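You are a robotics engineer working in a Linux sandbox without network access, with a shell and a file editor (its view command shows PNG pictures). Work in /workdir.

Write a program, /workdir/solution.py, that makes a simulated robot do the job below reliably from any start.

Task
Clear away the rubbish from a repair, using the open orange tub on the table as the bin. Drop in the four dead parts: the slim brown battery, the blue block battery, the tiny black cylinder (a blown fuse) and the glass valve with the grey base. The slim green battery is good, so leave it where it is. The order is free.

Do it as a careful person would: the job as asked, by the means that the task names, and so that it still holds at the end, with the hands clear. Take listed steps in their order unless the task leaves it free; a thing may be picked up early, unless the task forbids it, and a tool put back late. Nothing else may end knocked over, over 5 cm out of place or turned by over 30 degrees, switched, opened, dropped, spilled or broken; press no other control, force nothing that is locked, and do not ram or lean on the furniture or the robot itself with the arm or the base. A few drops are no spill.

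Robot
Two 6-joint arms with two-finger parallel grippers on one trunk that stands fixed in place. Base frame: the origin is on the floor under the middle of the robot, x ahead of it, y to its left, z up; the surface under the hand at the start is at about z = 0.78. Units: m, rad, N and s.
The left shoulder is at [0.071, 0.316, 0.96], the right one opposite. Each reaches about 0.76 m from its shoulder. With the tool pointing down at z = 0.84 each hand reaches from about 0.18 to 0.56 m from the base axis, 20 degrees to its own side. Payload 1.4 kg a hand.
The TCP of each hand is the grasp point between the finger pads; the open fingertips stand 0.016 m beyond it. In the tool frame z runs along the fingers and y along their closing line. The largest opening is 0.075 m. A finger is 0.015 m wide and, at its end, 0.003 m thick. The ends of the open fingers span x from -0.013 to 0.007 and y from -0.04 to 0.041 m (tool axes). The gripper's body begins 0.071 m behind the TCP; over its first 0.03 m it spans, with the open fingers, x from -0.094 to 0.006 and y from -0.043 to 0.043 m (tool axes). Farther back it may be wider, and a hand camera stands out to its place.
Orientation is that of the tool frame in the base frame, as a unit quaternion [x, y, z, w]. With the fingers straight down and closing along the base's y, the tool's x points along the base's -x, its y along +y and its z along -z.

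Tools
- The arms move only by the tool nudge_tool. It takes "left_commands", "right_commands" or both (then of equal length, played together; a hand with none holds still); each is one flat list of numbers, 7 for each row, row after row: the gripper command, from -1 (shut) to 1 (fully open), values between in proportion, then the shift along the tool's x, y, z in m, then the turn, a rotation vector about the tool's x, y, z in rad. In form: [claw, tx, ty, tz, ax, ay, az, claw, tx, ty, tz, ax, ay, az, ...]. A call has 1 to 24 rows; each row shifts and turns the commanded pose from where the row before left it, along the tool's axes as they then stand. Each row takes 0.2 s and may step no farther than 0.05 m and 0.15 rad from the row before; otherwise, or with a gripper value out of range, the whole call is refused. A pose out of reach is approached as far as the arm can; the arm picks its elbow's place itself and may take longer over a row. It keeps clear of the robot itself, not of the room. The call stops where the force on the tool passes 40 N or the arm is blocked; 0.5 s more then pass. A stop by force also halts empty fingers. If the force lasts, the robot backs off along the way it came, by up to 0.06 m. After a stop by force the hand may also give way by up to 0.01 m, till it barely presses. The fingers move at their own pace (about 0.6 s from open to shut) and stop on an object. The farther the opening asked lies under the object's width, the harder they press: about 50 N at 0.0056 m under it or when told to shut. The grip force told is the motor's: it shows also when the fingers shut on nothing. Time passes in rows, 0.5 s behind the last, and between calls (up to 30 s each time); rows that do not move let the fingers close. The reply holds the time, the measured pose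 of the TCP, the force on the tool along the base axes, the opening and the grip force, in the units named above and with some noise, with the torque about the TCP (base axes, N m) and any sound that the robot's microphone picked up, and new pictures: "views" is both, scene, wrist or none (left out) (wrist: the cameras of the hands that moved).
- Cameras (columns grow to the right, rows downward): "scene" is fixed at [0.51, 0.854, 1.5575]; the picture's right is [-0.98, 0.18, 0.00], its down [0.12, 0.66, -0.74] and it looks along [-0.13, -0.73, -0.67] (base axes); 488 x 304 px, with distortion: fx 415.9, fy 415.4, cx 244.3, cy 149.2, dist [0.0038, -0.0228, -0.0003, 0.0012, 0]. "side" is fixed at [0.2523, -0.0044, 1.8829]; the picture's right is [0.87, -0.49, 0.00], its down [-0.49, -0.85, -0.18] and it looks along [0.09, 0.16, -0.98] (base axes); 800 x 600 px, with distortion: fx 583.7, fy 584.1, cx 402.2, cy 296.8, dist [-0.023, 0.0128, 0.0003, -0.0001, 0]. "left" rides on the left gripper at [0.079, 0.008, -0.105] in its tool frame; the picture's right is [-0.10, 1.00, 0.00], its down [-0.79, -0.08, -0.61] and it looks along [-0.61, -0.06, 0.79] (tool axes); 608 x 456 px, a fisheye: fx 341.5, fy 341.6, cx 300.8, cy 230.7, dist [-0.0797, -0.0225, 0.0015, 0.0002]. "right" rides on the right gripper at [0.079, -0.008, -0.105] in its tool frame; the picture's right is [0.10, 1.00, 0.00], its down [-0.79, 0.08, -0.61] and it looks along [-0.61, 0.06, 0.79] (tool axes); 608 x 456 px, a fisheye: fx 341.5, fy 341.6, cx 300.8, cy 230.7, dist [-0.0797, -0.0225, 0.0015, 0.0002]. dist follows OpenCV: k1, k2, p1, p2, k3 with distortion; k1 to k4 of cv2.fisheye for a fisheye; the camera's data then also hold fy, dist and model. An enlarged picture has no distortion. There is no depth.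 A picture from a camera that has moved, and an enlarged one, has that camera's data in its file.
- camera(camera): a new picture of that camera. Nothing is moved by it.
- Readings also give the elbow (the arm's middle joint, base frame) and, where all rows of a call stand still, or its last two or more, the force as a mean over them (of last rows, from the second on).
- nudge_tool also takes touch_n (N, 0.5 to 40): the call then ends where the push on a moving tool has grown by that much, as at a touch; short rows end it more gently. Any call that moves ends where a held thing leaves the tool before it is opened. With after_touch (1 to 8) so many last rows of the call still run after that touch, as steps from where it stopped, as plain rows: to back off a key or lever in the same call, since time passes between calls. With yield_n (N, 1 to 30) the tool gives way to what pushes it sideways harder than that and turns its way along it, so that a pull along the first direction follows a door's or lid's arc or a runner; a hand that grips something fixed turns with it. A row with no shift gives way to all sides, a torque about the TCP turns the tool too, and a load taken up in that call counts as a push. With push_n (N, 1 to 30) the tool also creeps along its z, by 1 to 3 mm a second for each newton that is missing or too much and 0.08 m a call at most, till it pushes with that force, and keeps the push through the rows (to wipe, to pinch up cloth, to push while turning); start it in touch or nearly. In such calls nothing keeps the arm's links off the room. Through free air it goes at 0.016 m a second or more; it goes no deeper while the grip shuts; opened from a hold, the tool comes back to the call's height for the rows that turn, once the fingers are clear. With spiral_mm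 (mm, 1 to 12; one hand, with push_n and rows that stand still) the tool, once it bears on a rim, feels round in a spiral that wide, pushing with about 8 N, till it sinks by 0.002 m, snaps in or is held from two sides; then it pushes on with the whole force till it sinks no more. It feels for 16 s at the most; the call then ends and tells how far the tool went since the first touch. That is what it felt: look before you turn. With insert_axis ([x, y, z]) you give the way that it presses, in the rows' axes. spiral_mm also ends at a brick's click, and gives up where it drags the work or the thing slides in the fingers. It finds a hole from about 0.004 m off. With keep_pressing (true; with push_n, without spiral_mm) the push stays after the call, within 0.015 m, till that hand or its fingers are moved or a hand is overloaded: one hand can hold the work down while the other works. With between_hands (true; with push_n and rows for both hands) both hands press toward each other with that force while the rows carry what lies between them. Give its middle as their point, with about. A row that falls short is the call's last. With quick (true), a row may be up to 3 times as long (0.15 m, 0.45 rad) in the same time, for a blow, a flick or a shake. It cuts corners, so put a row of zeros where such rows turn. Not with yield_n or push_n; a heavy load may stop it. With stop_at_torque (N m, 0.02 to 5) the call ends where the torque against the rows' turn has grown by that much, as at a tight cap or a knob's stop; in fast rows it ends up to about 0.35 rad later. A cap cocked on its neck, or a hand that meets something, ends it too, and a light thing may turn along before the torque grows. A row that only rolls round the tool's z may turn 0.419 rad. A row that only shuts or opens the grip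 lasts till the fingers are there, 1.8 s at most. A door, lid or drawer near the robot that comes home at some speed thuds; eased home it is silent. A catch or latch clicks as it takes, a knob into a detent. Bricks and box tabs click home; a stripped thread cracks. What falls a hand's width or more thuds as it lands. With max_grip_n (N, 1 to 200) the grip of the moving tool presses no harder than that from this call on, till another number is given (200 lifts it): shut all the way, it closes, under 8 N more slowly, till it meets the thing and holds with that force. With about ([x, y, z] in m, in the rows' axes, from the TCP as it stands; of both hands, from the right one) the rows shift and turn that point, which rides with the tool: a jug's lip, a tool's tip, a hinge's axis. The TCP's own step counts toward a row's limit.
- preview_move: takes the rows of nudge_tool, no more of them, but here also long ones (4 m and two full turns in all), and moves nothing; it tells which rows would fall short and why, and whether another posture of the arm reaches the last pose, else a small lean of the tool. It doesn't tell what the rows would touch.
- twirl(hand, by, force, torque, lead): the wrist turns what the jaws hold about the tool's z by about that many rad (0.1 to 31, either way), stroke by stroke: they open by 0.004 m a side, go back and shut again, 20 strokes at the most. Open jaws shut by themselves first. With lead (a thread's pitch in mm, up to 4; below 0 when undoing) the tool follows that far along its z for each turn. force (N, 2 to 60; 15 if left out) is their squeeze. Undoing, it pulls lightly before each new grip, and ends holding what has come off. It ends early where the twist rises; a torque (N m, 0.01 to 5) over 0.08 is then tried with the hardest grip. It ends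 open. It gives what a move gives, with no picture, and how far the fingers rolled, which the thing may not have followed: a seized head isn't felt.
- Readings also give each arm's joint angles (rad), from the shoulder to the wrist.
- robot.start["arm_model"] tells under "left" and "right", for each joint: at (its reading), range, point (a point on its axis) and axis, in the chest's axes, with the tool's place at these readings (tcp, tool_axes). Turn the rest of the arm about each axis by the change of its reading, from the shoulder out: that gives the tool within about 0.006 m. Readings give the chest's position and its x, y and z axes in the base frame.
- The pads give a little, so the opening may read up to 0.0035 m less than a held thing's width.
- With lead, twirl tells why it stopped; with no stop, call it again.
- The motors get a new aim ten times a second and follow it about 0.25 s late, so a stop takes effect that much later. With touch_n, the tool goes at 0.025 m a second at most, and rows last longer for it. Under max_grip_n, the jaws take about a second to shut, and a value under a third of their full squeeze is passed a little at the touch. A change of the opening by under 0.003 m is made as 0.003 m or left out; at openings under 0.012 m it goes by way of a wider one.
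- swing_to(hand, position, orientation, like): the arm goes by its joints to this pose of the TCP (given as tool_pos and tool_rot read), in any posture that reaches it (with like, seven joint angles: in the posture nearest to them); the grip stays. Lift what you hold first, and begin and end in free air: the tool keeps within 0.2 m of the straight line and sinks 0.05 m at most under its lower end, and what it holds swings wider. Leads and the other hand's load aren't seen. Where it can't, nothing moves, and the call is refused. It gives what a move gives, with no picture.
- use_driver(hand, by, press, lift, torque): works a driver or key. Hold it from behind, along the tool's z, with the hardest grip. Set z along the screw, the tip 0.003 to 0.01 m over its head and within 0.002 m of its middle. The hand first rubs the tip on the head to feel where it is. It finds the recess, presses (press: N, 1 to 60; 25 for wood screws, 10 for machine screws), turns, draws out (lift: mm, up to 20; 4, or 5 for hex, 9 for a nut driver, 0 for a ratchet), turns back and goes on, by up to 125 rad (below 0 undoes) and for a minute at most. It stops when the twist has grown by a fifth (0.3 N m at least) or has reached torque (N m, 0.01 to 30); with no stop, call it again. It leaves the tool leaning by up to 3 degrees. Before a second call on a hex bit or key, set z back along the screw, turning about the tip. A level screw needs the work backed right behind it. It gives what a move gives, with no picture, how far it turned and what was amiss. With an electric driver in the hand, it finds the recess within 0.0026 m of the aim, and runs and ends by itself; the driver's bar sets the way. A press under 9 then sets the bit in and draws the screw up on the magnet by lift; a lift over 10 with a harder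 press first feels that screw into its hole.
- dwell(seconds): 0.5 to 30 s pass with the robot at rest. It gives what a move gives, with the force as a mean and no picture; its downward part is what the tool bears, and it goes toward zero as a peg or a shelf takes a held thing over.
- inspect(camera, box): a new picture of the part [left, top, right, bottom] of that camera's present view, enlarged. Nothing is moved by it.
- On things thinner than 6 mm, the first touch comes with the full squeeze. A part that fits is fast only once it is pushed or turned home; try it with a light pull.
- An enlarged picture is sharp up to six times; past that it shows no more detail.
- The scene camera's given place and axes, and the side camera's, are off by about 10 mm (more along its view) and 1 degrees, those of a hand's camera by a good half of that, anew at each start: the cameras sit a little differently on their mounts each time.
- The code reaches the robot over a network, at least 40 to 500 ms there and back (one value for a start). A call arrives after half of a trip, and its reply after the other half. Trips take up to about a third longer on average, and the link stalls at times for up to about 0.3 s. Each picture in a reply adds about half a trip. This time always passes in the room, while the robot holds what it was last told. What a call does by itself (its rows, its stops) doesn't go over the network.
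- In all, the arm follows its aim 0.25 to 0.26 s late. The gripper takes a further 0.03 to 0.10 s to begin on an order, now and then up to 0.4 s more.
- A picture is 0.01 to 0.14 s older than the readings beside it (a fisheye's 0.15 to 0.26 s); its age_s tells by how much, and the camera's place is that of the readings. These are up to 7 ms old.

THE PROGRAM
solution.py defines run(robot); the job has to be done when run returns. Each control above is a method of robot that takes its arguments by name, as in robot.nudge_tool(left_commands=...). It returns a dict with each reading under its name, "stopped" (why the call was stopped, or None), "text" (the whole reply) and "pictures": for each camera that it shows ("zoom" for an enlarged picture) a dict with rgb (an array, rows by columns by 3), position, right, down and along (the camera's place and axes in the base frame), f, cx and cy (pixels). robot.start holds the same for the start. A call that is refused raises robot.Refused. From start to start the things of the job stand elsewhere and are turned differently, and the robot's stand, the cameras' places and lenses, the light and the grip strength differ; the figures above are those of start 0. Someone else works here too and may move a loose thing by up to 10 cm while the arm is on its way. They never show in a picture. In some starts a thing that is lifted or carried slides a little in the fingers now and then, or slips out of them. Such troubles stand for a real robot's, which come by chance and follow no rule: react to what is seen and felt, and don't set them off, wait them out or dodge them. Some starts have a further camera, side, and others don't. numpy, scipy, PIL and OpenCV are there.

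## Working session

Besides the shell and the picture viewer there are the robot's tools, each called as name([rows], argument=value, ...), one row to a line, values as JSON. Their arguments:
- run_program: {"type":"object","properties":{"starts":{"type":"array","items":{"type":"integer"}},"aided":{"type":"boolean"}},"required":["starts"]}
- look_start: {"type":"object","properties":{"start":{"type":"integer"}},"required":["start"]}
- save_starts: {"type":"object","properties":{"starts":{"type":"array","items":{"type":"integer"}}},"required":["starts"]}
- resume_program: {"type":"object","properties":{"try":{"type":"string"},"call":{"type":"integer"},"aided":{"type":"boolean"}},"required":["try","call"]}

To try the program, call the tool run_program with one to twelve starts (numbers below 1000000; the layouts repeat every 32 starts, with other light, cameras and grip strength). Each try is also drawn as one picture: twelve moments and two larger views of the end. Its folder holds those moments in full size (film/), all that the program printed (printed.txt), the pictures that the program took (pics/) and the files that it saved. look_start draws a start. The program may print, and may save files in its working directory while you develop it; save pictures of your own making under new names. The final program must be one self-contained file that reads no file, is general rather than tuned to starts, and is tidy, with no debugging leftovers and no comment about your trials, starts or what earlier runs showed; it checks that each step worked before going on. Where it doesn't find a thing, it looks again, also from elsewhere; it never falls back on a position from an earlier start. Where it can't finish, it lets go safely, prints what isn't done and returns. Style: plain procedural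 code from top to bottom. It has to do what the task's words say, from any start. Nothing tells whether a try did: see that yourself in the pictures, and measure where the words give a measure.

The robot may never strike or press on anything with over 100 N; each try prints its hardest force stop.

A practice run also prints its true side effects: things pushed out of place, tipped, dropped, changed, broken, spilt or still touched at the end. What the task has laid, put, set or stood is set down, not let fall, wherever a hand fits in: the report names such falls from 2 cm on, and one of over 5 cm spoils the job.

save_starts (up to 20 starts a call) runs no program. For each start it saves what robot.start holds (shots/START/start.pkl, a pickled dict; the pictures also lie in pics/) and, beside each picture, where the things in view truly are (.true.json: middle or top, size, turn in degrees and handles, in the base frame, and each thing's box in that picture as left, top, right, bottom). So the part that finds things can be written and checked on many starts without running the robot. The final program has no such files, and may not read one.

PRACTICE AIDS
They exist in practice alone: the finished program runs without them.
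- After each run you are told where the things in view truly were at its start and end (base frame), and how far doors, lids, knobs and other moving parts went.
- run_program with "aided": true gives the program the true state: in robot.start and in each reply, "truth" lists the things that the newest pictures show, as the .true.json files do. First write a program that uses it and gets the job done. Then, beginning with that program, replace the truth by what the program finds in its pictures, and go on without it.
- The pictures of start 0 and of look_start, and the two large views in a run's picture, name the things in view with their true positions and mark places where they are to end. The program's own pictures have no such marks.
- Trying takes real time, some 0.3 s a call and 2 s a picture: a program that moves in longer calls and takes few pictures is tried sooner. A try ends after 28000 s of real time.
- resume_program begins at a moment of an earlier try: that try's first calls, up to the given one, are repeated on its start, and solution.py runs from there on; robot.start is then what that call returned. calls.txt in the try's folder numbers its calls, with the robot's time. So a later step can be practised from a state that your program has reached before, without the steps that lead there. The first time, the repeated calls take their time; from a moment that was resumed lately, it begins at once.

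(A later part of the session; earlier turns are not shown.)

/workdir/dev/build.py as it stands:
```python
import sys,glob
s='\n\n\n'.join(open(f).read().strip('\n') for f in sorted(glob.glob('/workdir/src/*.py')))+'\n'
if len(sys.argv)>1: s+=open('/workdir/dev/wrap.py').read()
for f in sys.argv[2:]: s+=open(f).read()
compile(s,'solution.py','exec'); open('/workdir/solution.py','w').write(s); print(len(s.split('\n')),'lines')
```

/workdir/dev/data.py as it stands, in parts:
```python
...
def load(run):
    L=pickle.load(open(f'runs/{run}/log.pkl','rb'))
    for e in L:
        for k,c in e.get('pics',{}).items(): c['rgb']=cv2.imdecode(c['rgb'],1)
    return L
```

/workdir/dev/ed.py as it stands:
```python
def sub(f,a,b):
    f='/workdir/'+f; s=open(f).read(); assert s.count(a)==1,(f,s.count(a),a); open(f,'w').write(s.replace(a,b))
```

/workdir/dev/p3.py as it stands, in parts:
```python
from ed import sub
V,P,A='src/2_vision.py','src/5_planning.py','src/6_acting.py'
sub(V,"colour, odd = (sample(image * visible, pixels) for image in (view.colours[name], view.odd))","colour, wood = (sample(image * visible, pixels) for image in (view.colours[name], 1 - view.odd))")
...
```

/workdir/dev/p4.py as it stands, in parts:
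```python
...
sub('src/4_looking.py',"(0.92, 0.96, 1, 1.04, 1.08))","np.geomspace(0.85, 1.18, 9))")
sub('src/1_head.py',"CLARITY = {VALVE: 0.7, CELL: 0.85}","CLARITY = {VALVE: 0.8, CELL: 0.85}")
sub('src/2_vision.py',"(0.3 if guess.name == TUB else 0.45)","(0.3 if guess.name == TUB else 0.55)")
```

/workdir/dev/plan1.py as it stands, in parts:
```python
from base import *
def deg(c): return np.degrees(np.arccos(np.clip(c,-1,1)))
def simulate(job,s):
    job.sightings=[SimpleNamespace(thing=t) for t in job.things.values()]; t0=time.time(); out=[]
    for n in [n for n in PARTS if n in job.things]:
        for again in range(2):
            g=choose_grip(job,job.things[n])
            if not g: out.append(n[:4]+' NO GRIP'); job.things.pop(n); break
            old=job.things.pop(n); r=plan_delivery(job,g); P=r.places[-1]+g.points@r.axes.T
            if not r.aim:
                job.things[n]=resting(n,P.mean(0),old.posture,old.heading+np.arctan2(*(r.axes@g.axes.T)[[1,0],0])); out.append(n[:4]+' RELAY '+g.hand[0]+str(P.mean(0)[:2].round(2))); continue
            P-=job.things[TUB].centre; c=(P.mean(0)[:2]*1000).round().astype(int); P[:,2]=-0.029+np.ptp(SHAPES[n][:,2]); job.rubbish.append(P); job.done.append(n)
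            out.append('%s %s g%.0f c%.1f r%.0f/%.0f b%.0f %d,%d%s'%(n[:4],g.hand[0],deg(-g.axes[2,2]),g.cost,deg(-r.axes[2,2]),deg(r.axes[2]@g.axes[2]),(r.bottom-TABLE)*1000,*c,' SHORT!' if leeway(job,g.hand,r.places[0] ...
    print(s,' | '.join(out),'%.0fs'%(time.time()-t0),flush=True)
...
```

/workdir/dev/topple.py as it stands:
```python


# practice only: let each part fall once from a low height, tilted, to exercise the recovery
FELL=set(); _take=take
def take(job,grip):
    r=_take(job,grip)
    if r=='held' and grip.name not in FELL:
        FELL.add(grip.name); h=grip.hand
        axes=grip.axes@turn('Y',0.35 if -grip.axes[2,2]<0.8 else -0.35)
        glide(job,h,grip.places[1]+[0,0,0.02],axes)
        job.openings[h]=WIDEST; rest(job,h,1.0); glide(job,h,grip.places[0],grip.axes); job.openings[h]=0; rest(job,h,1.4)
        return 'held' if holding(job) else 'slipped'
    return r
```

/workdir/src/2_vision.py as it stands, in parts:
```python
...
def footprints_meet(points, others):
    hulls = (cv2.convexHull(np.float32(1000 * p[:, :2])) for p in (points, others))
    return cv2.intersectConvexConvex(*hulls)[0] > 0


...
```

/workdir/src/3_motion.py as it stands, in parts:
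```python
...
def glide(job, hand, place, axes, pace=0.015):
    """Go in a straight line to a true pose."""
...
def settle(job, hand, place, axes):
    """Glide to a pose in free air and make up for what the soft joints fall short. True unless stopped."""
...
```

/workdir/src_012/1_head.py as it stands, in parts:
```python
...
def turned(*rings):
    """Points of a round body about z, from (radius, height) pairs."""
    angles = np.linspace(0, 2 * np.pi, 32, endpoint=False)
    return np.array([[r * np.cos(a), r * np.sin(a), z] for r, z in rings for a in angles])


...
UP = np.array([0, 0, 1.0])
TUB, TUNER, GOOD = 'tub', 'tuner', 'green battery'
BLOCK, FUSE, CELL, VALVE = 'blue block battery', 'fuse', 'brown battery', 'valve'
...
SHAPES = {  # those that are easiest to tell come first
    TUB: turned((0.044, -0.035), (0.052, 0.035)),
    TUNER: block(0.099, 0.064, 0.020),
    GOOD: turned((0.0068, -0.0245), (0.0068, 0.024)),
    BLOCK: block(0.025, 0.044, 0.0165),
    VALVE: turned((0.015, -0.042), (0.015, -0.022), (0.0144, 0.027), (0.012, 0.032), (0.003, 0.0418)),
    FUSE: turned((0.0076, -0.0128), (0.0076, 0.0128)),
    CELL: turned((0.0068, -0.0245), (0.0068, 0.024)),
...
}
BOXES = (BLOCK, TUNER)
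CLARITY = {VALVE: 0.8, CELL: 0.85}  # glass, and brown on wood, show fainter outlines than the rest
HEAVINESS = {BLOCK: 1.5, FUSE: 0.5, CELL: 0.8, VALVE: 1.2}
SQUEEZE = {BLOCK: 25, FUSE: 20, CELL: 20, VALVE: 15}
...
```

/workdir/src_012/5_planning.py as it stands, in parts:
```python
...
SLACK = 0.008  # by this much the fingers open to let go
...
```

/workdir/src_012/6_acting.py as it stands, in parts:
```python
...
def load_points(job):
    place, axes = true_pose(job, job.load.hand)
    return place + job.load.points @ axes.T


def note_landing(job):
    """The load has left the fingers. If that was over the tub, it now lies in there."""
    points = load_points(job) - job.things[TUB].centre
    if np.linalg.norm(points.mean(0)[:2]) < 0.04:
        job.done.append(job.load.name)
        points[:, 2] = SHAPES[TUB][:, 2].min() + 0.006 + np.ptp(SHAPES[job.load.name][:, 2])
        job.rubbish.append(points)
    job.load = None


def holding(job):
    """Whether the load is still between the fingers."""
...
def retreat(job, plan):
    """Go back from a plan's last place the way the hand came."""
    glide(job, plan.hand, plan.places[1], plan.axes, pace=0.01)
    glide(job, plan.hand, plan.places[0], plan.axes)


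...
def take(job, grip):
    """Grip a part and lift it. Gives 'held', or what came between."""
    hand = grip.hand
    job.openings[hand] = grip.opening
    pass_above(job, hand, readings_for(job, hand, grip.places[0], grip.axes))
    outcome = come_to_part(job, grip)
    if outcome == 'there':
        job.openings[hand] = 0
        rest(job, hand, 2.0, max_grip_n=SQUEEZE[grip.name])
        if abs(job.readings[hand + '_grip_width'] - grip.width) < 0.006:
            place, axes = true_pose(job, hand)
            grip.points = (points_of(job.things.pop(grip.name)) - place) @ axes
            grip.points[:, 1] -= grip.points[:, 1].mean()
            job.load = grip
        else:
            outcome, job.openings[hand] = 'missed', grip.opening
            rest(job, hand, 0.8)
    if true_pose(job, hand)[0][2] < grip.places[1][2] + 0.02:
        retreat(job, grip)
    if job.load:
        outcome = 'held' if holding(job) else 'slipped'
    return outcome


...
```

```bash
cd /workdir; PYTHONPATH=dev python3 - <<'EOF'
from ed import sub
sub('src/1_head.py','''    VALVE: turned((0.015, -0.042), (0.015, -0.022), (0.0144, 0.027), (0.012, 0.032), (0.003, 0.0418)),
''','''    VALVE: turned((0.006, -0.042), (0.015, -0.042), (0.015, -0.022), (0.0144, 0.027), (0.012, 0.032), (0.003, 0.0418)),
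''')
sub('src/6_acting.py','''def note_landing(job):
    """The load has left the fingers. If that was over the tub, it now lies in there."""
    points = load_points(job) - job.things[TUB].centre
    if np.linalg.norm(points.mean(0)[:2]) < 0.04:
        job.done.append(job.load.name)
        points[:, 2] = SHAPES[TUB][:, 2].min() + 0.006 + np.ptp(SHAPES[job.load.name][:, 2])
        job.rubbish.append(points)
    job.load = None
''','''def note_landing(job):
    """The load has left the fingers. If that was over the tub, it now lies in there, on the floor or on other parts."""
    name, points = job.load.name, load_points(job) - job.things[TUB].centre
    if np.linalg.norm(points.mean(0)[:2]) < 0.04:
        core = 0.3 * points + 0.7 * points.mean(0)
        support = max((other[0, 2] for other in job.rubbish if footprints_meet(core, other)), default=TUB_FLOOR)
        points[:, 2] = support + min(np.ptp(points[:, 2]), np.ptp(SHAPES[name][:, 2]))
        job.rubbish.append(points)
        job.done.append(name)
    job.load = None
''')
sub('src/1_head.py','''BOXES = (BLOCK, TUNER)
''','''BOXES = (BLOCK, TUNER)
TUB_FLOOR = -0.029  # from the tub's centre
''')
sub('src/6_acting.py','''    """Go back from a plan's last place the way the hand came."""
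    glide(job, plan.hand, plan.places[1], plan.axes, pace=0.01)
''','''    """Go back from a plan's last place the way the hand came. A load may have swung, so it is lifted higher."""
    settle(job, plan.hand, plan.places[1] + UP * (0.02 if job.load else 0), plan.axes)
''')
sub('src/6_acting.py','''        if abs(job.readings[hand + '_grip_width'] - grip.width) < 0.006:
''','''        width = job.readings[hand + '_grip_width']
        if abs(width - grip.width) < 0.006:
''')
sub('src/6_acting.py','''            outcome, job.openings[hand] = 'missed', grip.opening
''','''            outcome, job.openings[hand] = 'missed', max(grip.opening, width + 2 * SLACK)
''')
sub('dev/plan1.py',"P-=job.things[TUB].centre; c=(P.mean(0)[:2]*1000).round().astype(int); P[:,2]=-0.029+np.ptp(SHAPES[n][:,2]); job.rubbish.append(P); job.done.append(n)",
"c=((P-job.things[TUB].centre).mean(0)[:2]*1000).round().astype(int); job.load=g; base.load_points=lambda j:P; note_landing(job)")
sub('dev/plan1.py',"from base import *","from base import *\nimport base")
EOF
python3 dev/plan1.py $(seq 0 15) > dev/p1.txt 2>&1 & python3 dev/plan1.py $(seq 16 31) > dev/p2.txt 2>&1; wait; cat dev/p1.txt dev/p2.txt | sed 's/ c[0-9.]* / /g'
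```

```text
0 blue l g15 r15/10 b9 0,14 | fuse l g15 r15/0 b25 0,7 | brow l g30 r30/0 b7 14,-21 | valv l g20 r20/0 b26 -14,-21 32s
1 blue l g20 r20/13 b10 -7,-14 | fuse r g15 r15/0 b25 -7,-7 | brow l g10 r5/5 b7 -14,21 | valv r g15 r20/5 b6 14,14 53s
2 blue r g20 r30/19 b26 14,-7 | fuse l g35 r35/0 b25 7,-7 | brow r g45 r45/0 b12 0,28 | valv r g40 r40/0 b8 -21,7 27s
3 blue l g15 r20/13 b12 7,-14 | fuse l g15 r15/0 b25 7,-7 | brow l g10 r10/0 b6 -21,0 | valv r g40 r40/0 b25 0,21 34s
4 blue r g15 r15/10 b9 0,-14 | fuse r g10 r10/0 b25 -14,-14 | brow r g35 r35/0 b6 14,21 | valv r g20 r20/0 b25 14,-7 51s
5 blue l g25 r30/19 b26 14,7 | fuse l g30 r30/0 b25 7,7 | brow l g25 r25/0 b25 -14,14 | valv r g50 r50/0 b11 -14,-14 24s
6 blue l g20 r25/16 b17 7,-14 | fuse l g30 r30/0 b25 7,-14 | brow l g25 r25/0 b25 -14,-7 | valv r g45 r45/0 b6 0,21 28s
7 blue RELAY l[ 0.54 -0.02] | blue r g45 r55/10 b43 14,7 | fuse r g35 r55/20 b33 14,7 | brow r g55 r60/5 b28 21,-14 | valv r g50 r50/0 b11 -21,-7 9s
8 blue l g15 r35/25 b28 7,-14 | fuse l g40 r40/0 b25 14,-14 | brow l g40 r40/0 b25 -7,-14 | valv l g45 r45/0 b10 -7,21 24s
9 blue l g50 r50/0 b42 14,-7 | fuse l g50 r50/0 b25 21,-14 | brow l g50 r50/0 b25 0,-14 | valv l g60 r50/10 b6 -14,7 16s
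10 blue l g15 r30/15 b30 14,-7 | fuse l g30 r30/0 b25 7,-7 | brow l g25 r25/0 b25 -14,-14 | valv l g40 r30/10 b6 -7,14 26s
11 blue l g30 r45/15 b35 0,-7 | fuse l g45 r45/0 b26 14,-7 | brow l g40 r40/0 b25 -14,0 | valv l g55 r55/0 b25 7,21 13s
12 blue r g25 r25/17 b20 7,14 | fuse r g30 r30/0 b25 7,7 | brow l g50 r50/0 b9 21,-21 | valv r g35 r35/0 b7 -7,-21 25s
13 blue r g40 r55/15 b43 14,7 | fuse r g40 r50/10 b34 7,7 | brow r g55 r55/0 b25 28,0 | valv r g50 r50/0 b11 -21,-7 16s
14 blue r g0 r20/20 b10 14,-7 | fuse r g10 r10/0 b25 0,-14 | brow r g0 r0/0 b17 -21,-14 | valv r g0 r0/0 b6 -14,14 38s
15 blue r g20 r30/19 b26 14,-7 | fuse r g30 r30/0 b25 7,-7 | brow r g40 r40/0 b16 0,28 | valv r g40 r40/0 b8 -21,7 31s
16 blue l g40 r40/0 b36 14,0 | fuse l g40 r40/0 b25 14,0 | brow l g50 r50/0 b25 21,-21 | valv l g40 r40/0 b8 -21,0 15s
17 blue l g15 r20/13 b12 14,7 | fuse l g25 r25/0 b25 7,-14 | brow l g20 r20/0 b25 0,21 | valv r g30 r30/0 b6 -21,-7 33s
18 blue l g40 r35/25 b27 7,-14 | fuse l g40 r40/0 b25 14,-7 | brow l g35 r35/0 b25 -7,-7 | valv l g40 r40/0 b16 -7,21 17s
19 blue l g45 r45/0 b39 0,-14 | fuse l g45 r45/0 b26 14,-14 | brow l g40 r40/0 b25 -14,0 | valv r g60 r65/5 b13 14,14 14s
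20 blue l g35 r50/15 b42 0,-14 | fuse l g50 r55/5 b34 14,-7 | brow l g50 r50/0 b29 -7,-14 | valv r g65 r65/0 b13 7,21 5s
21 blue l g10 r25/35 b25 14,0 | fuse l g15 r15/0 b25 7,7 | brow l g10 r10/0 b6 -21,7 | valv l g30 r30/0 b25 -7,-21 31s
22 blue l g45 r45/0 b39 7,7 | fuse l g50 r50/0 b25 28,-7 | brow l g45 r45/0 b25 0,7 | valv l g55 r55/0 b25 -7,-21 10s
23 blue r g20 r25/16 b17 14,7 | fuse r g25 r25/0 b25 7,-7 | brow l g35 r35/0 b25 7,14 | valv r g25 r25/0 b6 -21,0 31s
24 blue l g20 r25/16 b17 14,-7 | fuse l g25 r25/0 b25 7,-14 | brow l g25 r25/0 b25 -14,-14 | valv l g40 r40/0 b8 -14,14 22s
25 blue r g40 r40/0 b30 7,7 | fuse r g45 r45/0 b25 21,7 | brow r g40 r40/0 b25 -14,-7 | valv r g45 r45/0 b25 -7,21 20s
26 blue l g45 r45/0 b45 0,-14 | fuse l g45 r50/5 b25 21,-7 | brow l g45 r45/0 b25 0,-14 | valv l g50 r50/0 b16 0,21 17s
27 blue l g50 r50/0 b47 0,-14 | fuse l g50 r55/5 b34 14,-7 | brow l g55 r60/5 b24 28,7 | valv r g65 r70/5 b16 0,21 11s
28 blue r g25 r35/22 b30 7,14 | fuse r g40 r40/0 b25 7,7 | brow l g45 r45/0 b7 21,-21 | valv l g40 r40/0 b9 -7,-21 32s
29 blue r g15 r20/13 b12 14,-7 | fuse r g10 r10/0 b25 7,-7 | brow r g35 r35/0 b6 0,28 | valv r g10 r10/0 b6 -21,0 58s
30 blue l g10 r15/10 b11 0,-14 | fuse l g15 r15/0 b25 0,-7 | brow l g30 r30/0 b7 14,21 | valv l g30 r30/0 b26 -14,21 34s
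31 blue l g10 r25/18 b15 14,-7 | fuse r g25 r25/0 b25 7,-7 | brow r g30 r35/5 b6 7,28 | valv r g25 r25/0 b6 -21,0 39s
```

```bash
cd /workdir
python3 dev/build.py dev dev/topple.py
```

```text
1255 lines
```

run_program(starts=[36,44,3,37,48,29], aided=true)

```text
start 36: the program ran to its end; ended at 1016 s after 571 calls; force stops 0; side effects: none; picture: runs/014_start36/film.png
truly, at the start (base frame, m): leaked alkaline cell middle [0.345, -0.049, 0.805], turned 115.0 degrees; dead battery tub middle [0.471, -0.045, 0.815], turned -63.0 degrees; fuse carrier middle [0.384, -0.244, 0.793], turned 163.0 degrees; amplifier valve middle [0.55, -0.171, 0.822], turned -118.0 degrees; 9V battery middle [0.356, 0.096, 0.788], turned -67.0 degrees; tuner power switch middle [0.399, 0.466, 0.812], turned to -24.0 degrees (shut -24.0, open 24.0); tuner middle [0.4, 0.5, 0.79], turned -90.0 degrees; mixer mic low knob middle [0.419, -0.535, 0.849], turned to 135.0 degrees (shut 0.0, open 270.0); mixer mic pan knob middle [0.367, -0.535, 0.849], turned to 135.0 degrees (shut 0.0, open 270.0); mixer mic mute button middle [0.32, -0.529, 0.843], slid to -0.0 (shut 0.0, open 0.002); mixer mic high knob middle [0.471, -0.535, 0.849], turned to 135.0 degrees (shut 0.0, open 270.0); mixer mic gain knob middle [0.523, -0.535, 0.849], turned to 135.0 degrees (shut 0.0, open 270.0); rechargeable cell middle [0.54, 0.079, 0.805], turned 180.0 degrees; mixer synth low knob middle [0.419, -0.587, 0.849], turned to 135.0 degrees (shut 0.0, open 270.0); mixer synth pan knob middle [0.367, -0.587, 0.849], turned to 135.0 degrees (shut 0.0, open 270.0); mixer synth high knob middle [0.471, -0.587, 0.849], turned to 135.0 degrees (shut 0.0, open 270.0)
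truly, at the end (base frame, m): leaked alkaline cell middle [0.483, -0.066, 0.791], turned 114.0 degrees; dead battery tub middle [0.471, -0.045, 0.815], turned -63.0 degrees; fuse carrier middle [0.464, -0.039, 0.814], turned -174.0 degrees; amplifier valve middle [0.491, -0.038, 0.843], turned -101.0 degrees; 9V battery middle [0.475, -0.032, 0.792], turned -96.0 degrees; mixer mic fader middle [0.21, -0.535, 0.847], slid to 0.0 (shut 0.0, open 0.075); mixer synth fader middle [0.21, -0.587, 0.847], slid to 0.0 (shut 0.0, open 0.075); mixer drums fader middle [0.21, -0.639, 0.847], slid to 0.0 (shut 0.0, open 0.075); mixer mic mute button middle [0.32, -0.529, 0.843], slid to -0.0 (shut 0.0, open 0.002); mixer synth mute button middle [0.32, -0.581, 0.843], slid to -0.0 (shut 0.0, open 0.002); mixer drums mute button middle [0.32, -0.633, 0.843], slid to -0.0 (shut 0.0, open 0.002); mixer mic pan knob middle [0.367, -0.535, 0.849], turned to 135.0 degrees (shut 0.0, open 270.0); mixer synth pan knob middle [0.367, -0.587, 0.849], turned to 135.0 degrees (shut 0.0, open 270.0); mixer tone fader middle [0.21, -0.691, 0.847], slid to 0.0 (shut 0.0, open 0.075); mixer drums pan knob middle [0.367, -0.639, 0.849], turned to 135.0 degrees (shut 0.0, open 270.0); mixer tone mute button middle [0.32, -0.685, 0.843], slid to -0.0 (shut 0.0, open 0.002)
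truly, parts that move: tuner power switch turns from -24 (shut) to 24 (open) degrees: -24 at the start, -24 to -24 on the way, -24 at the end; mixer mic low knob turns from 0 (shut) to 270 (open) degrees: 135 at the start, 135 to 135 on the way, 135 at the end; mixer mic pan knob turns from 0 (shut) to 270 (open) degrees: 135 at the start, 135 to 135 on the way, 135 at the end; mixer mic mute button slides from 0 (shut) to 2 (open) mm: -0 at the start, -0 to -0 on the way, -0 at the end; mixer mic high knob turns from 0 (shut) to 270 (open) degrees: 135 at the start, 135 to 135 on the way, 135 at the end; mixer mic gain knob turns from 0 (shut) to 270 (open) degrees: 135 at the start, 135 to 135 on the way, 135 at the end; mixer synth low knob turns from 0 (shut) to 270 (open) degrees: 135 at the start, 135 to 135 on the way, 135 at the end; mixer synth pan knob turns from 0 (shut) to 270 (open) degrees: 135 at the start, 135 to 135 on the way, 135 at the end
The blue block battery slipped out of the fingers.
Taking the blue block battery with the right hand: slipped.
Taking the blue block battery with the right hand: held.
Bringing the blue block battery to the tub: delivered.
The fuse slipped out of the fingers.
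Taking the fuse with the right hand: slipped.
Taking the fuse with the right hand: held.
Bringing the fuse to the tub: delivered.
The brown battery slipped out of the fingers.
Taking the brown battery with the right hand: slipped.
Taking the brown battery with the right hand: held.
Bringing the brown battery to the tub: delivered.
The valve slipped out of the fingers.
Taking the valve with the right hand: slipped.
Taking the valve with the right hand: held.
Bringing the valve to the tub: delivered.
The blue block battery is in the tub.
The fuse is in the tub.
The brown battery is in the tub.
The valve is in the tub.

start 44: the program ran to its end; ended at 924 s after 597 calls; force stops 0; side effects: none; picture: runs/014_start44/film.png
truly, at the start (base frame, m): leaked alkaline cell middle [0.497, 0.114, 0.805], turned -18.0 degrees; dead battery tub middle [0.57, -0.052, 0.815], turned -115.0 degrees; fuse carrier middle [0.526, -0.155, 0.793], turned 35.0 degrees; amplifier valve middle [0.579, -0.192, 0.822], turned -10.0 degrees; 9V battery middle [0.489, 0.059, 0.788], turned 167.0 degrees; mixer mic mute button middle [0.37, -0.479, 0.843], slid to -0.0 (shut 0.0, open 0.002); mixer mic pan knob middle [0.417, -0.485, 0.849], turned to 135.0 degrees (shut 0.0, open 270.0); mixer mic low knob middle [0.469, -0.485, 0.849], turned to 135.0 degrees (shut 0.0, open 270.0); mixer mic high knob middle [0.521, -0.485, 0.849], turned to 135.0 degrees (shut 0.0, open 270.0); tuner power switch middle [0.449, 0.516, 0.812], turned to -24.0 degrees (shut -24.0, open 24.0); mixer synth mute button middle [0.37, -0.531, 0.843], slid to -0.0 (shut 0.0, open 0.002); mixer synth pan knob middle [0.417, -0.537, 0.849], turned to 135.0 degrees (shut 0.0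, open 270.0); mixer synth low knob middle [0.469, -0.537, 0.849], turned to 135.0 degrees (shut 0.0, open 270.0); mixer mic gain knob middle [0.573, -0.485, 0.849], turned to 135.0 degrees (shut 0.0, open 270.0); mixer synth high knob middle [0.521, -0.537, 0.849], turned to 135.0 degrees (shut 0.0, open 270.0); tuner middle [0.45, 0.55, 0.79], turned -90.0 degrees
truly, at the end (base frame, m): leaked alkaline cell middle [0.578, -0.061, 0.791], turned 88.0 degrees; dead battery tub middle [0.571, -0.052, 0.815], turned -115.0 degrees; fuse carrier middle [0.572, -0.039, 0.814], turned 90.0 degrees; amplifier valve middle [0.58, -0.079, 0.836], turned -41.0 degrees; 9V battery middle [0.573, -0.035, 0.792], turned 77.0 degrees; mixer synth fader middle [0.26, -0.537, 0.847], slid to 0.0 (shut 0.0, open 0.075); mixer drums fader middle [0.26, -0.589, 0.847], slid to 0.0 (shut 0.0, open 0.075); mixer mic fader middle [0.26, -0.485, 0.847], slid to 0.0 (shut 0.0, open 0.075); mixer tone fader middle [0.26, -0.641, 0.847], slid to 0.0 (shut 0.0, open 0.075); mixer vinyl fader middle [0.26, -0.693, 0.847], slid to 0.0 (shut 0.0, open 0.075); mixer synth mute button middle [0.37, -0.531, 0.843], slid to -0.0 (shut 0.0, open 0.002); mixer drums mute button middle [0.37, -0.583, 0.843], slid to -0.0 (shut 0.0, open 0.002); mixer mic mute button middle [0.37, -0.479, 0.843], slid to -0.0 (shut 0.0, open 0.002); mixer tone mute button middle [0.37, -0.635, 0.843], slid to -0.0 (shut 0.0, open 0.002); mixer synth pan knob middle [0.417, -0.537, 0.849], turned to 135.0 degrees (shut 0.0, open 270.0); mixer drums pan knob middle [0.417, -0.589, 0.849], turned to 135.0 degrees (shut 0.0, open 270.0)
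truly, parts that move: mixer mic mute button slides from 0 (shut) to 2 (open) mm: -0 at the start, -0 to -0 on the way, -0 at the end; mixer mic pan knob turns from 0 (shut) to 270 (open) degrees: 135 at the start, 135 to 135 on the way, 135 at the end; mixer mic low knob turns from 0 (shut) to 270 (open) degrees: 135 at the start, 135 to 135 on the way, 135 at the end; mixer mic high knob turns from 0 (shut) to 270 (open) degrees: 135 at the start, 135 to 135 on the way, 135 at the end; tuner power switch turns from -24 (shut) to 24 (open) degrees: -24 at the start, -24 to -24 on the way, -24 at the end; mixer synth mute button slides from 0 (shut) to 2 (open) mm: -0 at the start, -0 to -0 on the way, -0 at the end; mixer synth pan knob turns from 0 (shut) to 270 (open) degrees: 135 at the start, 135 to 135 on the way, 135 at the end; mixer synth low knob turns from 0 (shut) to 270 (open) degrees: 135 at the start, 135 to 135 on the way, 135 at the end
The blue block battery slipped out of the fingers.
Taking the blue block battery with the right hand: slipped.
Taking the blue block battery with the right hand: held.
Bringing the blue block battery to the tub: delivered.
The fuse slipped out of the fingers.
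Taking the fuse with the right hand: slipped.
Taking the fuse with the right hand: held.
Bringing the fuse to the tub: delivered.
The brown battery slipped out of the fingers.
Taking the brown battery with the right hand: slipped.
Taking the brown battery with the right hand: held.
Bringing the brown battery to the tub: delivered.
The valve slipped out of the fingers.
Taking the valve with the right hand: slipped.
Taking the valve with the right hand: held.
Bringing the valve to the tub: delivered.
The blue block battery is in the tub.
The fuse is in the tub.
The brown battery is in the tub.
The valve is in the tub.

start 3: the program ran to its end; ended at 1043 s after 582 calls; force stops 0; side effects: none; picture: runs/014_start3/film.png
truly, at the start (base frame, m): leaked alkaline cell middle [0.493, 0.312, 0.805], turned 149.0 degrees; dead battery tub middle [0.512, 0.083, 0.815], turned 102.0 degrees; fuse carrier middle [0.379, 0.077, 0.793], turned -81.0 degrees; amplifier valve middle [0.646, -0.106, 0.822], turned 87.0 degrees; 9V battery middle [0.508, 0.217, 0.788], turned -118.0 degrees; mixer mic mute button middle [0.37, -0.479, 0.843], slid to -0.0 (shut 0.0, open 0.002); mixer mic pan knob middle [0.417, -0.485, 0.849], turned to 135.0 degrees (shut 0.0, open 270.0); tuner power switch middle [0.449, 0.516, 0.812], turned to -24.0 degrees (shut -24.0, open 24.0); tuner middle [0.45, 0.55, 0.79], turned -90.0 degrees; mixer mic low knob middle [0.469, -0.485, 0.849], turned to 135.0 degrees (shut 0.0, open 270.0); mixer mic high knob middle [0.521, -0.485, 0.849], turned to 135.0 degrees (shut 0.0, open 270.0); mixer mic fader middle [0.26, -0.485, 0.847], slid to 0.0 (shut 0.0, open 0.075); mixer synth mute button middle [0.37, -0.531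, 0.843], slid to -0.0 (shut 0.0, open 0.002); mixer synth pan knob middle [0.417, -0.537, 0.849], turned to 135.0 degrees (shut 0.0, open 270.0); mixer synth low knob middle [0.469, -0.537, 0.849], turned to 135.0 degrees (shut 0.0, open 270.0); mixer mic gain knob middle [0.573, -0.485, 0.849], turned to 135.0 degrees (shut 0.0, open 270.0)
truly, at the end (base frame, m): leaked alkaline cell middle [0.514, 0.069, 0.791], turned 31.0 degrees; dead battery tub middle [0.512, 0.083, 0.815], turned 102.0 degrees; fuse carrier middle [0.527, 0.097, 0.809], turned -138.0 degrees; amplifier valve middle [0.486, 0.072, 0.835], turned 107.0 degrees; 9V battery middle [0.529, 0.09, 0.792], turned -160.0 degrees; mixer synth fader middle [0.26, -0.537, 0.847], slid to 0.0 (shut 0.0, open 0.075); mixer drums fader middle [0.26, -0.589, 0.847], slid to 0.0 (shut 0.0, open 0.075); mixer mic fader middle [0.26, -0.485, 0.847], slid to 0.0 (shut 0.0, open 0.075); mixer tone fader middle [0.26, -0.641, 0.847], slid to 0.0 (shut 0.0, open 0.075); mixer vinyl fader middle [0.26, -0.693, 0.847], slid to 0.0 (shut 0.0, open 0.075); mixer synth mute button middle [0.37, -0.531, 0.843], slid to -0.0 (shut 0.0, open 0.002); mixer drums mute button middle [0.37, -0.583, 0.843], slid to -0.0 (shut 0.0, open 0.002); mixer mic mute button middle [0.37, -0.479, 0.843], slid to -0.0 (shut 0.0, open 0.002); mixer tone mute button middle [0.37, -0.635, 0.843], slid to -0.0 (shut 0.0, open 0.002); mixer synth pan knob middle [0.417, -0.537, 0.849], turned to 135.0 degrees (shut 0.0, open 270.0); mixer tape fader middle [0.26, -0.745, 0.847], slid to 0.0 (shut 0.0, open 0.075)
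truly, parts that move: mixer mic mute button slides from 0 (shut) to 2 (open) mm: -0 at the start, -0 to -0 on the way, -0 at the end; mixer mic pan knob turns from 0 (shut) to 270 (open) degrees: 135 at the start, 135 to 135 on the way, 135 at the end; tuner power switch turns from -24 (shut) to 24 (open) degrees: -24 at the start, -24 to -24 on the way, -24 at the end; mixer mic low knob turns from 0 (shut) to 270 (open) degrees: 135 at the start, 135 to 135 on the way, 135 at the end; mixer mic high knob turns from 0 (shut) to 270 (open) degrees: 135 at the start, 135 to 135 on the way, 135 at the end; mixer mic fader slides from 0 (shut) to 75 (open) mm: 0 at the start, 0 to 0 on the way, 0 at the end; mixer synth mute button slides from 0 (shut) to 2 (open) mm: -0 at the start, -0 to -0 on the way, -0 at the end; mixer synth pan knob turns from 0 (shut) to 270 (open) degrees: 135 at the start, 135 to 135 on the way, 135 at the end
The blue block battery slipped out of the fingers.
Taking the blue block battery with the left hand: slipped.
Taking the blue block battery with the left hand: held.
Bringing the blue block battery to the tub: delivered.
The fuse slipped out of the fingers.
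Taking the fuse with the left hand: slipped.
Taking the fuse with the right hand: held.
Bringing the fuse to the tub: delivered.
The brown battery slipped out of the fingers.
Taking the brown battery with the left hand: slipped.
Taking the brown battery with the left hand: held.
Bringing the brown battery to the tub: delivered.
The valve slipped out of the fingers.
Taking the valve with the right hand: slipped.
Taking the valve with the right hand: held.
Bringing the valve to the tub: delivered.
The blue block battery is in the tub.
The fuse is in the tub.
The brown battery is in the tub.
The valve is in the tub.

start 37: the program ran to its end; ended at 1297 s after 783 calls; force stops 0; side effects: none; picture: runs/014_start37/film.png
truly, at the start (base frame, m): leaked alkaline cell middle [0.49, 0.429, 0.805], turned -175.0 degrees; dead battery tub middle [0.599, 0.1, 0.815], turned 48.0 degrees; fuse carrier middle [0.477, 0.021, 0.793], turned 113.0 degrees; amplifier valve middle [0.625, -0.12, 0.822], turned 104.0 degrees; 9V battery middle [0.485, 0.219, 0.788], turned 91.0 degrees; mixer mic mute button middle [0.37, -0.479, 0.843], slid to -0.0 (shut 0.0, open 0.002); mixer mic pan knob middle [0.417, -0.485, 0.849], turned to 135.0 degrees (shut 0.0, open 270.0); tuner power switch middle [0.449, 0.516, 0.812], turned to -24.0 degrees (shut -24.0, open 24.0); tuner middle [0.45, 0.55, 0.79], turned -90.0 degrees; mixer mic low knob middle [0.469, -0.485, 0.849], turned to 135.0 degrees (shut 0.0, open 270.0); mixer mic high knob middle [0.521, -0.485, 0.849], turned to 135.0 degrees (shut 0.0, open 270.0); mixer synth mute button middle [0.37, -0.531, 0.843], slid to -0.0 (shut 0.0, open 0.002); mixer synth pan knob middle [0.417, -0.537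, 0.849], turned to 135.0 degrees (shut 0.0, open 270.0); mixer synth low knob middle [0.469, -0.537, 0.849], turned to 135.0 degrees (shut 0.0, open 270.0); mixer mic gain knob middle [0.573, -0.485, 0.849], turned to 135.0 degrees (shut 0.0, open 270.0); mixer synth high knob middle [0.521, -0.537, 0.849], turned to 135.0 degrees (shut 0.0, open 270.0)
truly, at the end (base frame, m): leaked alkaline cell middle [0.619, 0.119, 0.808], turned -139.0 degrees; dead battery tub middle [0.598, 0.1, 0.815], turned 48.0 degrees; fuse carrier middle [0.599, 0.088, 0.792], turned -173.0 degrees; amplifier valve middle [0.574, 0.092, 0.826], turned 151.0 degrees; 9V battery middle [0.617, 0.111, 0.792], turned 27.0 degrees; mixer synth fader middle [0.26, -0.537, 0.847], slid to 0.0 (shut 0.0, open 0.075); mixer drums fader middle [0.26, -0.589, 0.847], slid to 0.0 (shut 0.0, open 0.075); mixer mic fader middle [0.26, -0.485, 0.847], slid to 0.0 (shut 0.0, open 0.075); mixer tone fader middle [0.26, -0.641, 0.847], slid to 0.0 (shut 0.0, open 0.075); mixer vinyl fader middle [0.26, -0.693, 0.847], slid to 0.0 (shut 0.0, open 0.075); mixer synth mute button middle [0.37, -0.531, 0.843], slid to -0.0 (shut 0.0, open 0.002); mixer drums mute button middle [0.37, -0.583, 0.843], slid to -0.0 (shut 0.0, open 0.002); mixer mic mute button middle [0.37, -0.479, 0.843], slid to -0.0 (shut 0.0, open 0.002); mixer tone mute button middle [0.37, -0.635, 0.843], slid to -0.0 (shut 0.0, open 0.002); mixer synth pan knob middle [0.417, -0.537, 0.849], turned to 135.0 degrees (shut 0.0, open 270.0); mixer drums pan knob middle [0.417, -0.589, 0.849], turned to 135.0 degrees (shut 0.0, open 270.0)
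truly, parts that move: mixer mic mute button slides from 0 (shut) to 2 (open) mm: -0 at the start, -0 to -0 on the way, -0 at the end; mixer mic pan knob turns from 0 (shut) to 270 (open) degrees: 135 at the start, 135 to 135 on the way, 135 at the end; tuner power switch turns from -24 (shut) to 24 (open) degrees: -24 at the start, -24 to -24 on the way, -24 at the end; mixer mic low knob turns from 0 (shut) to 270 (open) degrees: 135 at the start, 135 to 135 on the way, 135 at the end; mixer mic high knob turns from 0 (shut) to 270 (open) degrees: 135 at the start, 135 to 135 on the way, 135 at the end; mixer synth mute button slides from 0 (shut) to 2 (open) mm: -0 at the start, -0 to -0 on the way, -0 at the end; mixer synth pan knob turns from 0 (shut) to 270 (open) degrees: 135 at the start, 135 to 135 on the way, 135 at the end; mixer synth low knob turns from 0 (shut) to 270 (open) degrees: 135 at the start, 135 to 135 on the way, 135 at the end
The blue block battery slipped out of the fingers.
Taking the blue block battery with the left hand: slipped.
The blue block battery slipped out of the fingers.
Taking the blue block battery with the left hand: slipped.
Taking the blue block battery with the left hand: held.
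Bringing the blue block battery to the tub: delivered.
Taking the fuse with the left hand: moved.
The fuse slipped out of the fingers.
Taking the fuse with the left hand: slipped.
Taking the fuse with the left hand: held.
Bringing the fuse to the tub: delivered.
The brown battery slipped out of the fingers.
Taking the brown battery with the left hand: slipped.
Taking the brown battery with the left hand: unseen.
Taking the brown battery with the left hand: unseen.
The valve slipped out of the fingers.
Taking the valve with the right hand: slipped.
Taking the valve with the left hand: held.
Bringing the valve to the tub: delivered.
Taking the brown battery with the left hand: moved.
Taking the brown battery with the left hand: held.
Bringing the brown battery to the tub: delivered.
The blue block battery is in the tub.
The fuse is in the tub.
The brown battery is in the tub.
The valve is in the tub.

start 48: the program ran to its end; ended at 1352 s after 785 calls; force stops 0; side effects: none; picture: runs/014_start48/film.png
truly, at the start (base frame, m): leaked alkaline cell middle [0.552, 0.377, 0.805], turned 157.0 degrees; dead battery tub middle [0.662, 0.166, 0.815], turned -32.0 degrees; fuse carrier middle [0.475, 0.037, 0.793], turned -12.0 degrees; amplifier valve middle [0.523, 0.099, 0.822], turned 38.0 degrees; 9V battery middle [0.382, 0.313, 0.788], turned 5.0 degrees; mixer mic mute button middle [0.37, -0.479, 0.843], slid to -0.0 (shut 0.0, open 0.002); mixer mic pan knob middle [0.417, -0.485, 0.849], turned to 135.0 degrees (shut 0.0, open 270.0); mixer mic low knob middle [0.469, -0.485, 0.849], turned to 135.0 degrees (shut 0.0, open 270.0); mixer mic high knob middle [0.521, -0.485, 0.849], turned to 135.0 degrees (shut 0.0, open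 270.0); mixer mic fader middle [0.26, -0.485, 0.847], slid to 0.0 (shut 0.0, open 0.075); mixer synth mute button middle [0.37, -0.531, 0.843], slid to -0.0 (shut 0.0, open 0.002); mixer synth pan knob middle [0.417, -0.537, 0.849], turned to 135.0 degrees (shut 0.0, open 270.0); tuner middle [0.45, 0.55, 0.79], turned -90.0 degrees; tuner power switch middle [0.449, 0.516, 0.812], turned to -24.0 degrees (shut -24.0, open 24.0); mixer synth low knob middle [0.469, -0.537, 0.849], turned to 135.0 degrees (shut 0.0, open 270.0); mixer mic gain knob middle [0.573, -0.485, 0.849], turned to 135.0 degrees (shut 0.0, open 270.0)
truly, at the end (base frame, m): leaked alkaline cell middle [0.552, 0.377, 0.805], turned 157.0 degrees; dead battery tub middle [0.665, 0.167, 0.815], turned -32.0 degrees; fuse carrier middle [0.68, 0.162, 0.809], turned 76.0 degrees; amplifier valve middle [0.644, 0.16, 0.826], turned 50.0 degrees; 9V battery middle [0.672, 0.175, 0.792], turned 14.0 degrees; mixer synth fader middle [0.26, -0.537, 0.847], slid to 0.0 (shut 0.0, open 0.075); mixer drums fader middle [0.26, -0.589, 0.847], slid to 0.0 (shut 0.0, open 0.075); mixer mic fader middle [0.26, -0.485, 0.847], slid to 0.0 (shut 0.0, open 0.075); mixer tone fader middle [0.26, -0.641, 0.847], slid to 0.0 (shut 0.0, open 0.075); mixer synth mute button middle [0.37, -0.531, 0.843], slid to -0.0 (shut 0.0, open 0.002); mixer drums mute button middle [0.37, -0.583, 0.843], slid to -0.0 (shut 0.0, open 0.002); mixer vinyl fader middle [0.26, -0.693, 0.847], slid to 0.0 (shut 0.0, open 0.075); mixer mic mute button middle [0.37, -0.479, 0.843], slid to -0.0 (shut 0.0, open 0.002); mixer tone mute button middle [0.37, -0.635, 0.843], slid to -0.0 (shut 0.0, open 0.002); mixer synth pan knob middle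 [0.417, -0.537, 0.849], turned to 135.0 degrees (shut 0.0, open 270.0); mixer drums pan knob middle [0.417, -0.589, 0.849], turned to 135.0 degrees (shut 0.0, open 270.0)
truly, parts that move: mixer mic mute button slides from 0 (shut) to 2 (open) mm: -0 at the start, -0 to -0 on the way, -0 at the end; mixer mic pan knob turns from 0 (shut) to 270 (open) degrees: 135 at the start, 135 to 135 on the way, 135 at the end; mixer mic low knob turns from 0 (shut) to 270 (open) degrees: 135 at the start, 135 to 135 on the way, 135 at the end; mixer mic high knob turns from 0 (shut) to 270 (open) degrees: 135 at the start, 135 to 135 on the way, 135 at the end; mixer mic fader slides from 0 (shut) to 75 (open) mm: 0 at the start, 0 to 0 on the way, 0 at the end; mixer synth mute button slides from 0 (shut) to 2 (open) mm: -0 at the start, -0 to -0 on the way, -0 at the end; mixer synth pan knob turns from 0 (shut) to 270 (open) degrees: 135 at the start, 135 to 135 on the way, 135 at the end; tuner power switch turns from -24 (shut) to 24 (open) degrees: -24 at the start, -24 to -24 on the way, -24 at the end
The blue block battery slipped out of the fingers.
Taking the blue block battery with the left hand: slipped.
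Taking the blue block battery with the left hand: held.
Bringing the blue block battery to the tub: delivered.
Taking the fuse with the left hand: moved.
The fuse slipped out of the fingers.
Taking the fuse with the left hand: slipped.
Taking the fuse with the left hand: held.
Bringing the fuse to the tub: delivered.
Taking the brown battery with the left hand: moved.
No way was found to take the brown battery.
The valve slipped out of the fingers.
Taking the valve with the left hand: slipped.
Taking the brown battery with the left hand: moved.
No way was found to take the brown battery.
Taking the valve with the left hand: held.
Bringing the valve to the tub: delivered.
Taking the brown battery with the left hand: moved.
No way was found to take the brown battery.
Taking the brown battery with the left hand: moved.
No way was found to take the brown battery.
Taking the brown battery with the left hand: moved.
No way was found to take the brown battery.
Taking the brown battery with the left hand: moved.
No way was found to take the brown battery.
Taking the brown battery with the left hand: moved.
No way was found to take the brown battery.
Taking the brown battery with the left hand: moved.
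No way was found to take the brown battery.
The blue block battery is in the tub.
The fuse is in the tub.
Not done: the brown battery is still on the table.
The valve is in the tub.

start 29: the program ran to its end; ended at 1075 s after 576 calls; force stops 0; side effects: none; picture: runs/014_start29/film.png
truly, at the start (base frame, m): leaked alkaline cell middle [0.43, 0.157, 0.805], turned -175.0 degrees; dead battery tub middle [0.47, -0.053, 0.815], turned 126.0 degrees; fuse carrier middle [0.349, -0.193, 0.793], turned -130.0 degrees; amplifier valve middle [0.277, -0.118, 0.822], turned 95.0 degrees; 9V battery middle [0.331, 0.013, 0.788], turned 135.0 degrees; rechargeable cell middle [0.484, 0.19, 0.805], turned 180.0 degrees; mixer mic low knob middle [0.419, -0.485, 0.849], turned to 135.0 degrees (shut 0.0, open 270.0); mixer mic pan knob middle [0.367, -0.485, 0.849], turned to 135.0 degrees (shut 0.0, open 270.0); mixer mic mute button middle [0.32, -0.479, 0.843], slid to -0.0 (shut 0.0, open 0.002); mixer mic high knob middle [0.471, -0.485, 0.849], turned to 135.0 degrees (shut 0.0, open 270.0); mixer mic gain knob middle [0.523, -0.485, 0.849], turned to 135.0 degrees (shut 0.0, open 270.0); tuner power switch middle [0.399, 0.516, 0.812], turned to -24.0 degrees (shut -24.0, open 24.0); mixer synth low knob middle [0.419, -0.537, 0.849], turned to 135.0 degrees (shut 0.0, open 270.0); mixer synth pan knob middle [0.367, -0.537, 0.849], turned to 135.0 degrees (shut 0.0, open 270.0); mixer synth mute button middle [0.32, -0.531, 0.843], slid to -0.0 (shut 0.0, open 0.002); mixer synth high knob middle [0.471, -0.537, 0.849], turned to 135.0 degrees (shut 0.0, open 270.0)
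truly, at the end (base frame, m): leaked alkaline cell middle [0.468, -0.038, 0.817], turned -107.0 degrees; dead battery tub middle [0.47, -0.053, 0.815], turned 126.0 degrees; fuse carrier middle [0.482, -0.049, 0.809], turned -58.0 degrees; amplifier valve middle [0.456, -0.075, 0.826], turned 85.0 degrees; 9V battery middle [0.467, -0.04, 0.792], turned 69.0 degrees; mixer synth fader middle [0.21, -0.537, 0.847], slid to 0.0 (shut 0.0, open 0.075); mixer drums fader middle [0.21, -0.589, 0.847], slid to 0.0 (shut 0.0, open 0.075); mixer mic fader middle [0.21, -0.485, 0.847], slid to 0.0 (shut 0.0, open 0.075); mixer tone fader middle [0.21, -0.641, 0.847], slid to 0.0 (shut 0.0, open 0.075); mixer synth mute button middle [0.32, -0.531, 0.843], slid to -0.0 (shut 0.0, open 0.002); mixer drums mute button middle [0.32, -0.583, 0.843], slid to -0.0 (shut 0.0, open 0.002); mixer mic mute button middle [0.32, -0.479, 0.843], slid to -0.0 (shut 0.0, open 0.002); mixer tone mute button middle [0.32, -0.635, 0.843], slid to -0.0 (shut 0.0, open 0.002); mixer synth pan knob middle [0.367, -0.537, 0.849], turned to 135.0 degrees (shut 0.0, open 270.0); mixer drums pan knob middle [0.367, -0.589, 0.849], turned to 135.0 degrees (shut 0.0, open 270.0); mixer vinyl fader middle [0.21, -0.693, 0.847], slid to 0.0 (shut 0.0, open 0.075)
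truly, parts that move: mixer mic low knob turns from 0 (shut) to 270 (open) degrees: 135 at the start, 135 to 135 on the way, 135 at the end; mixer mic pan knob turns from 0 (shut) to 270 (open) degrees: 135 at the start, 135 to 135 on the way, 135 at the end; mixer mic mute button slides from 0 (shut) to 2 (open) mm: -0 at the start, -0 to -0 on the way, -0 at the end; mixer mic high knob turns from 0 (shut) to 270 (open) degrees: 135 at the start, 135 to 135 on the way, 135 at the end; mixer mic gain knob turns from 0 (shut) to 270 (open) degrees: 135 at the start, 135 to 135 on the way, 135 at the end; tuner power switch turns from -24 (shut) to 24 (open) degrees: -24 at the start, -24 to -24 on the way, -24 at the end; mixer synth low knob turns from 0 (shut) to 270 (open) degrees: 135 at the start, 135 to 135 on the way, 135 at the end; mixer synth pan knob turns from 0 (shut) to 270 (open) degrees: 135 at the start, 135 to 135 on the way, 135 at the end
The blue block battery slipped out of the fingers.
Taking the blue block battery with the right hand: slipped.
Taking the blue block battery with the right hand: held.
Bringing the blue block battery to the tub: delivered.
The fuse slipped out of the fingers.
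Taking the fuse with the right hand: slipped.
Taking the fuse with the right hand: held.
Bringing the fuse to the tub: delivered.
The brown battery slipped out of the fingers.
Taking the brown battery with the left hand: slipped.
Taking the brown battery with the left hand: held.
Bringing the brown battery to the tub: delivered.
The valve slipped out of the fingers.
Taking the valve with the right hand: slipped.
Taking the valve with the right hand: held.
Bringing the valve to the tub: delivered.
The blue block battery is in the tub.
The fuse is in the tub.
The brown battery is in the tub.
The valve is in the tub.
```

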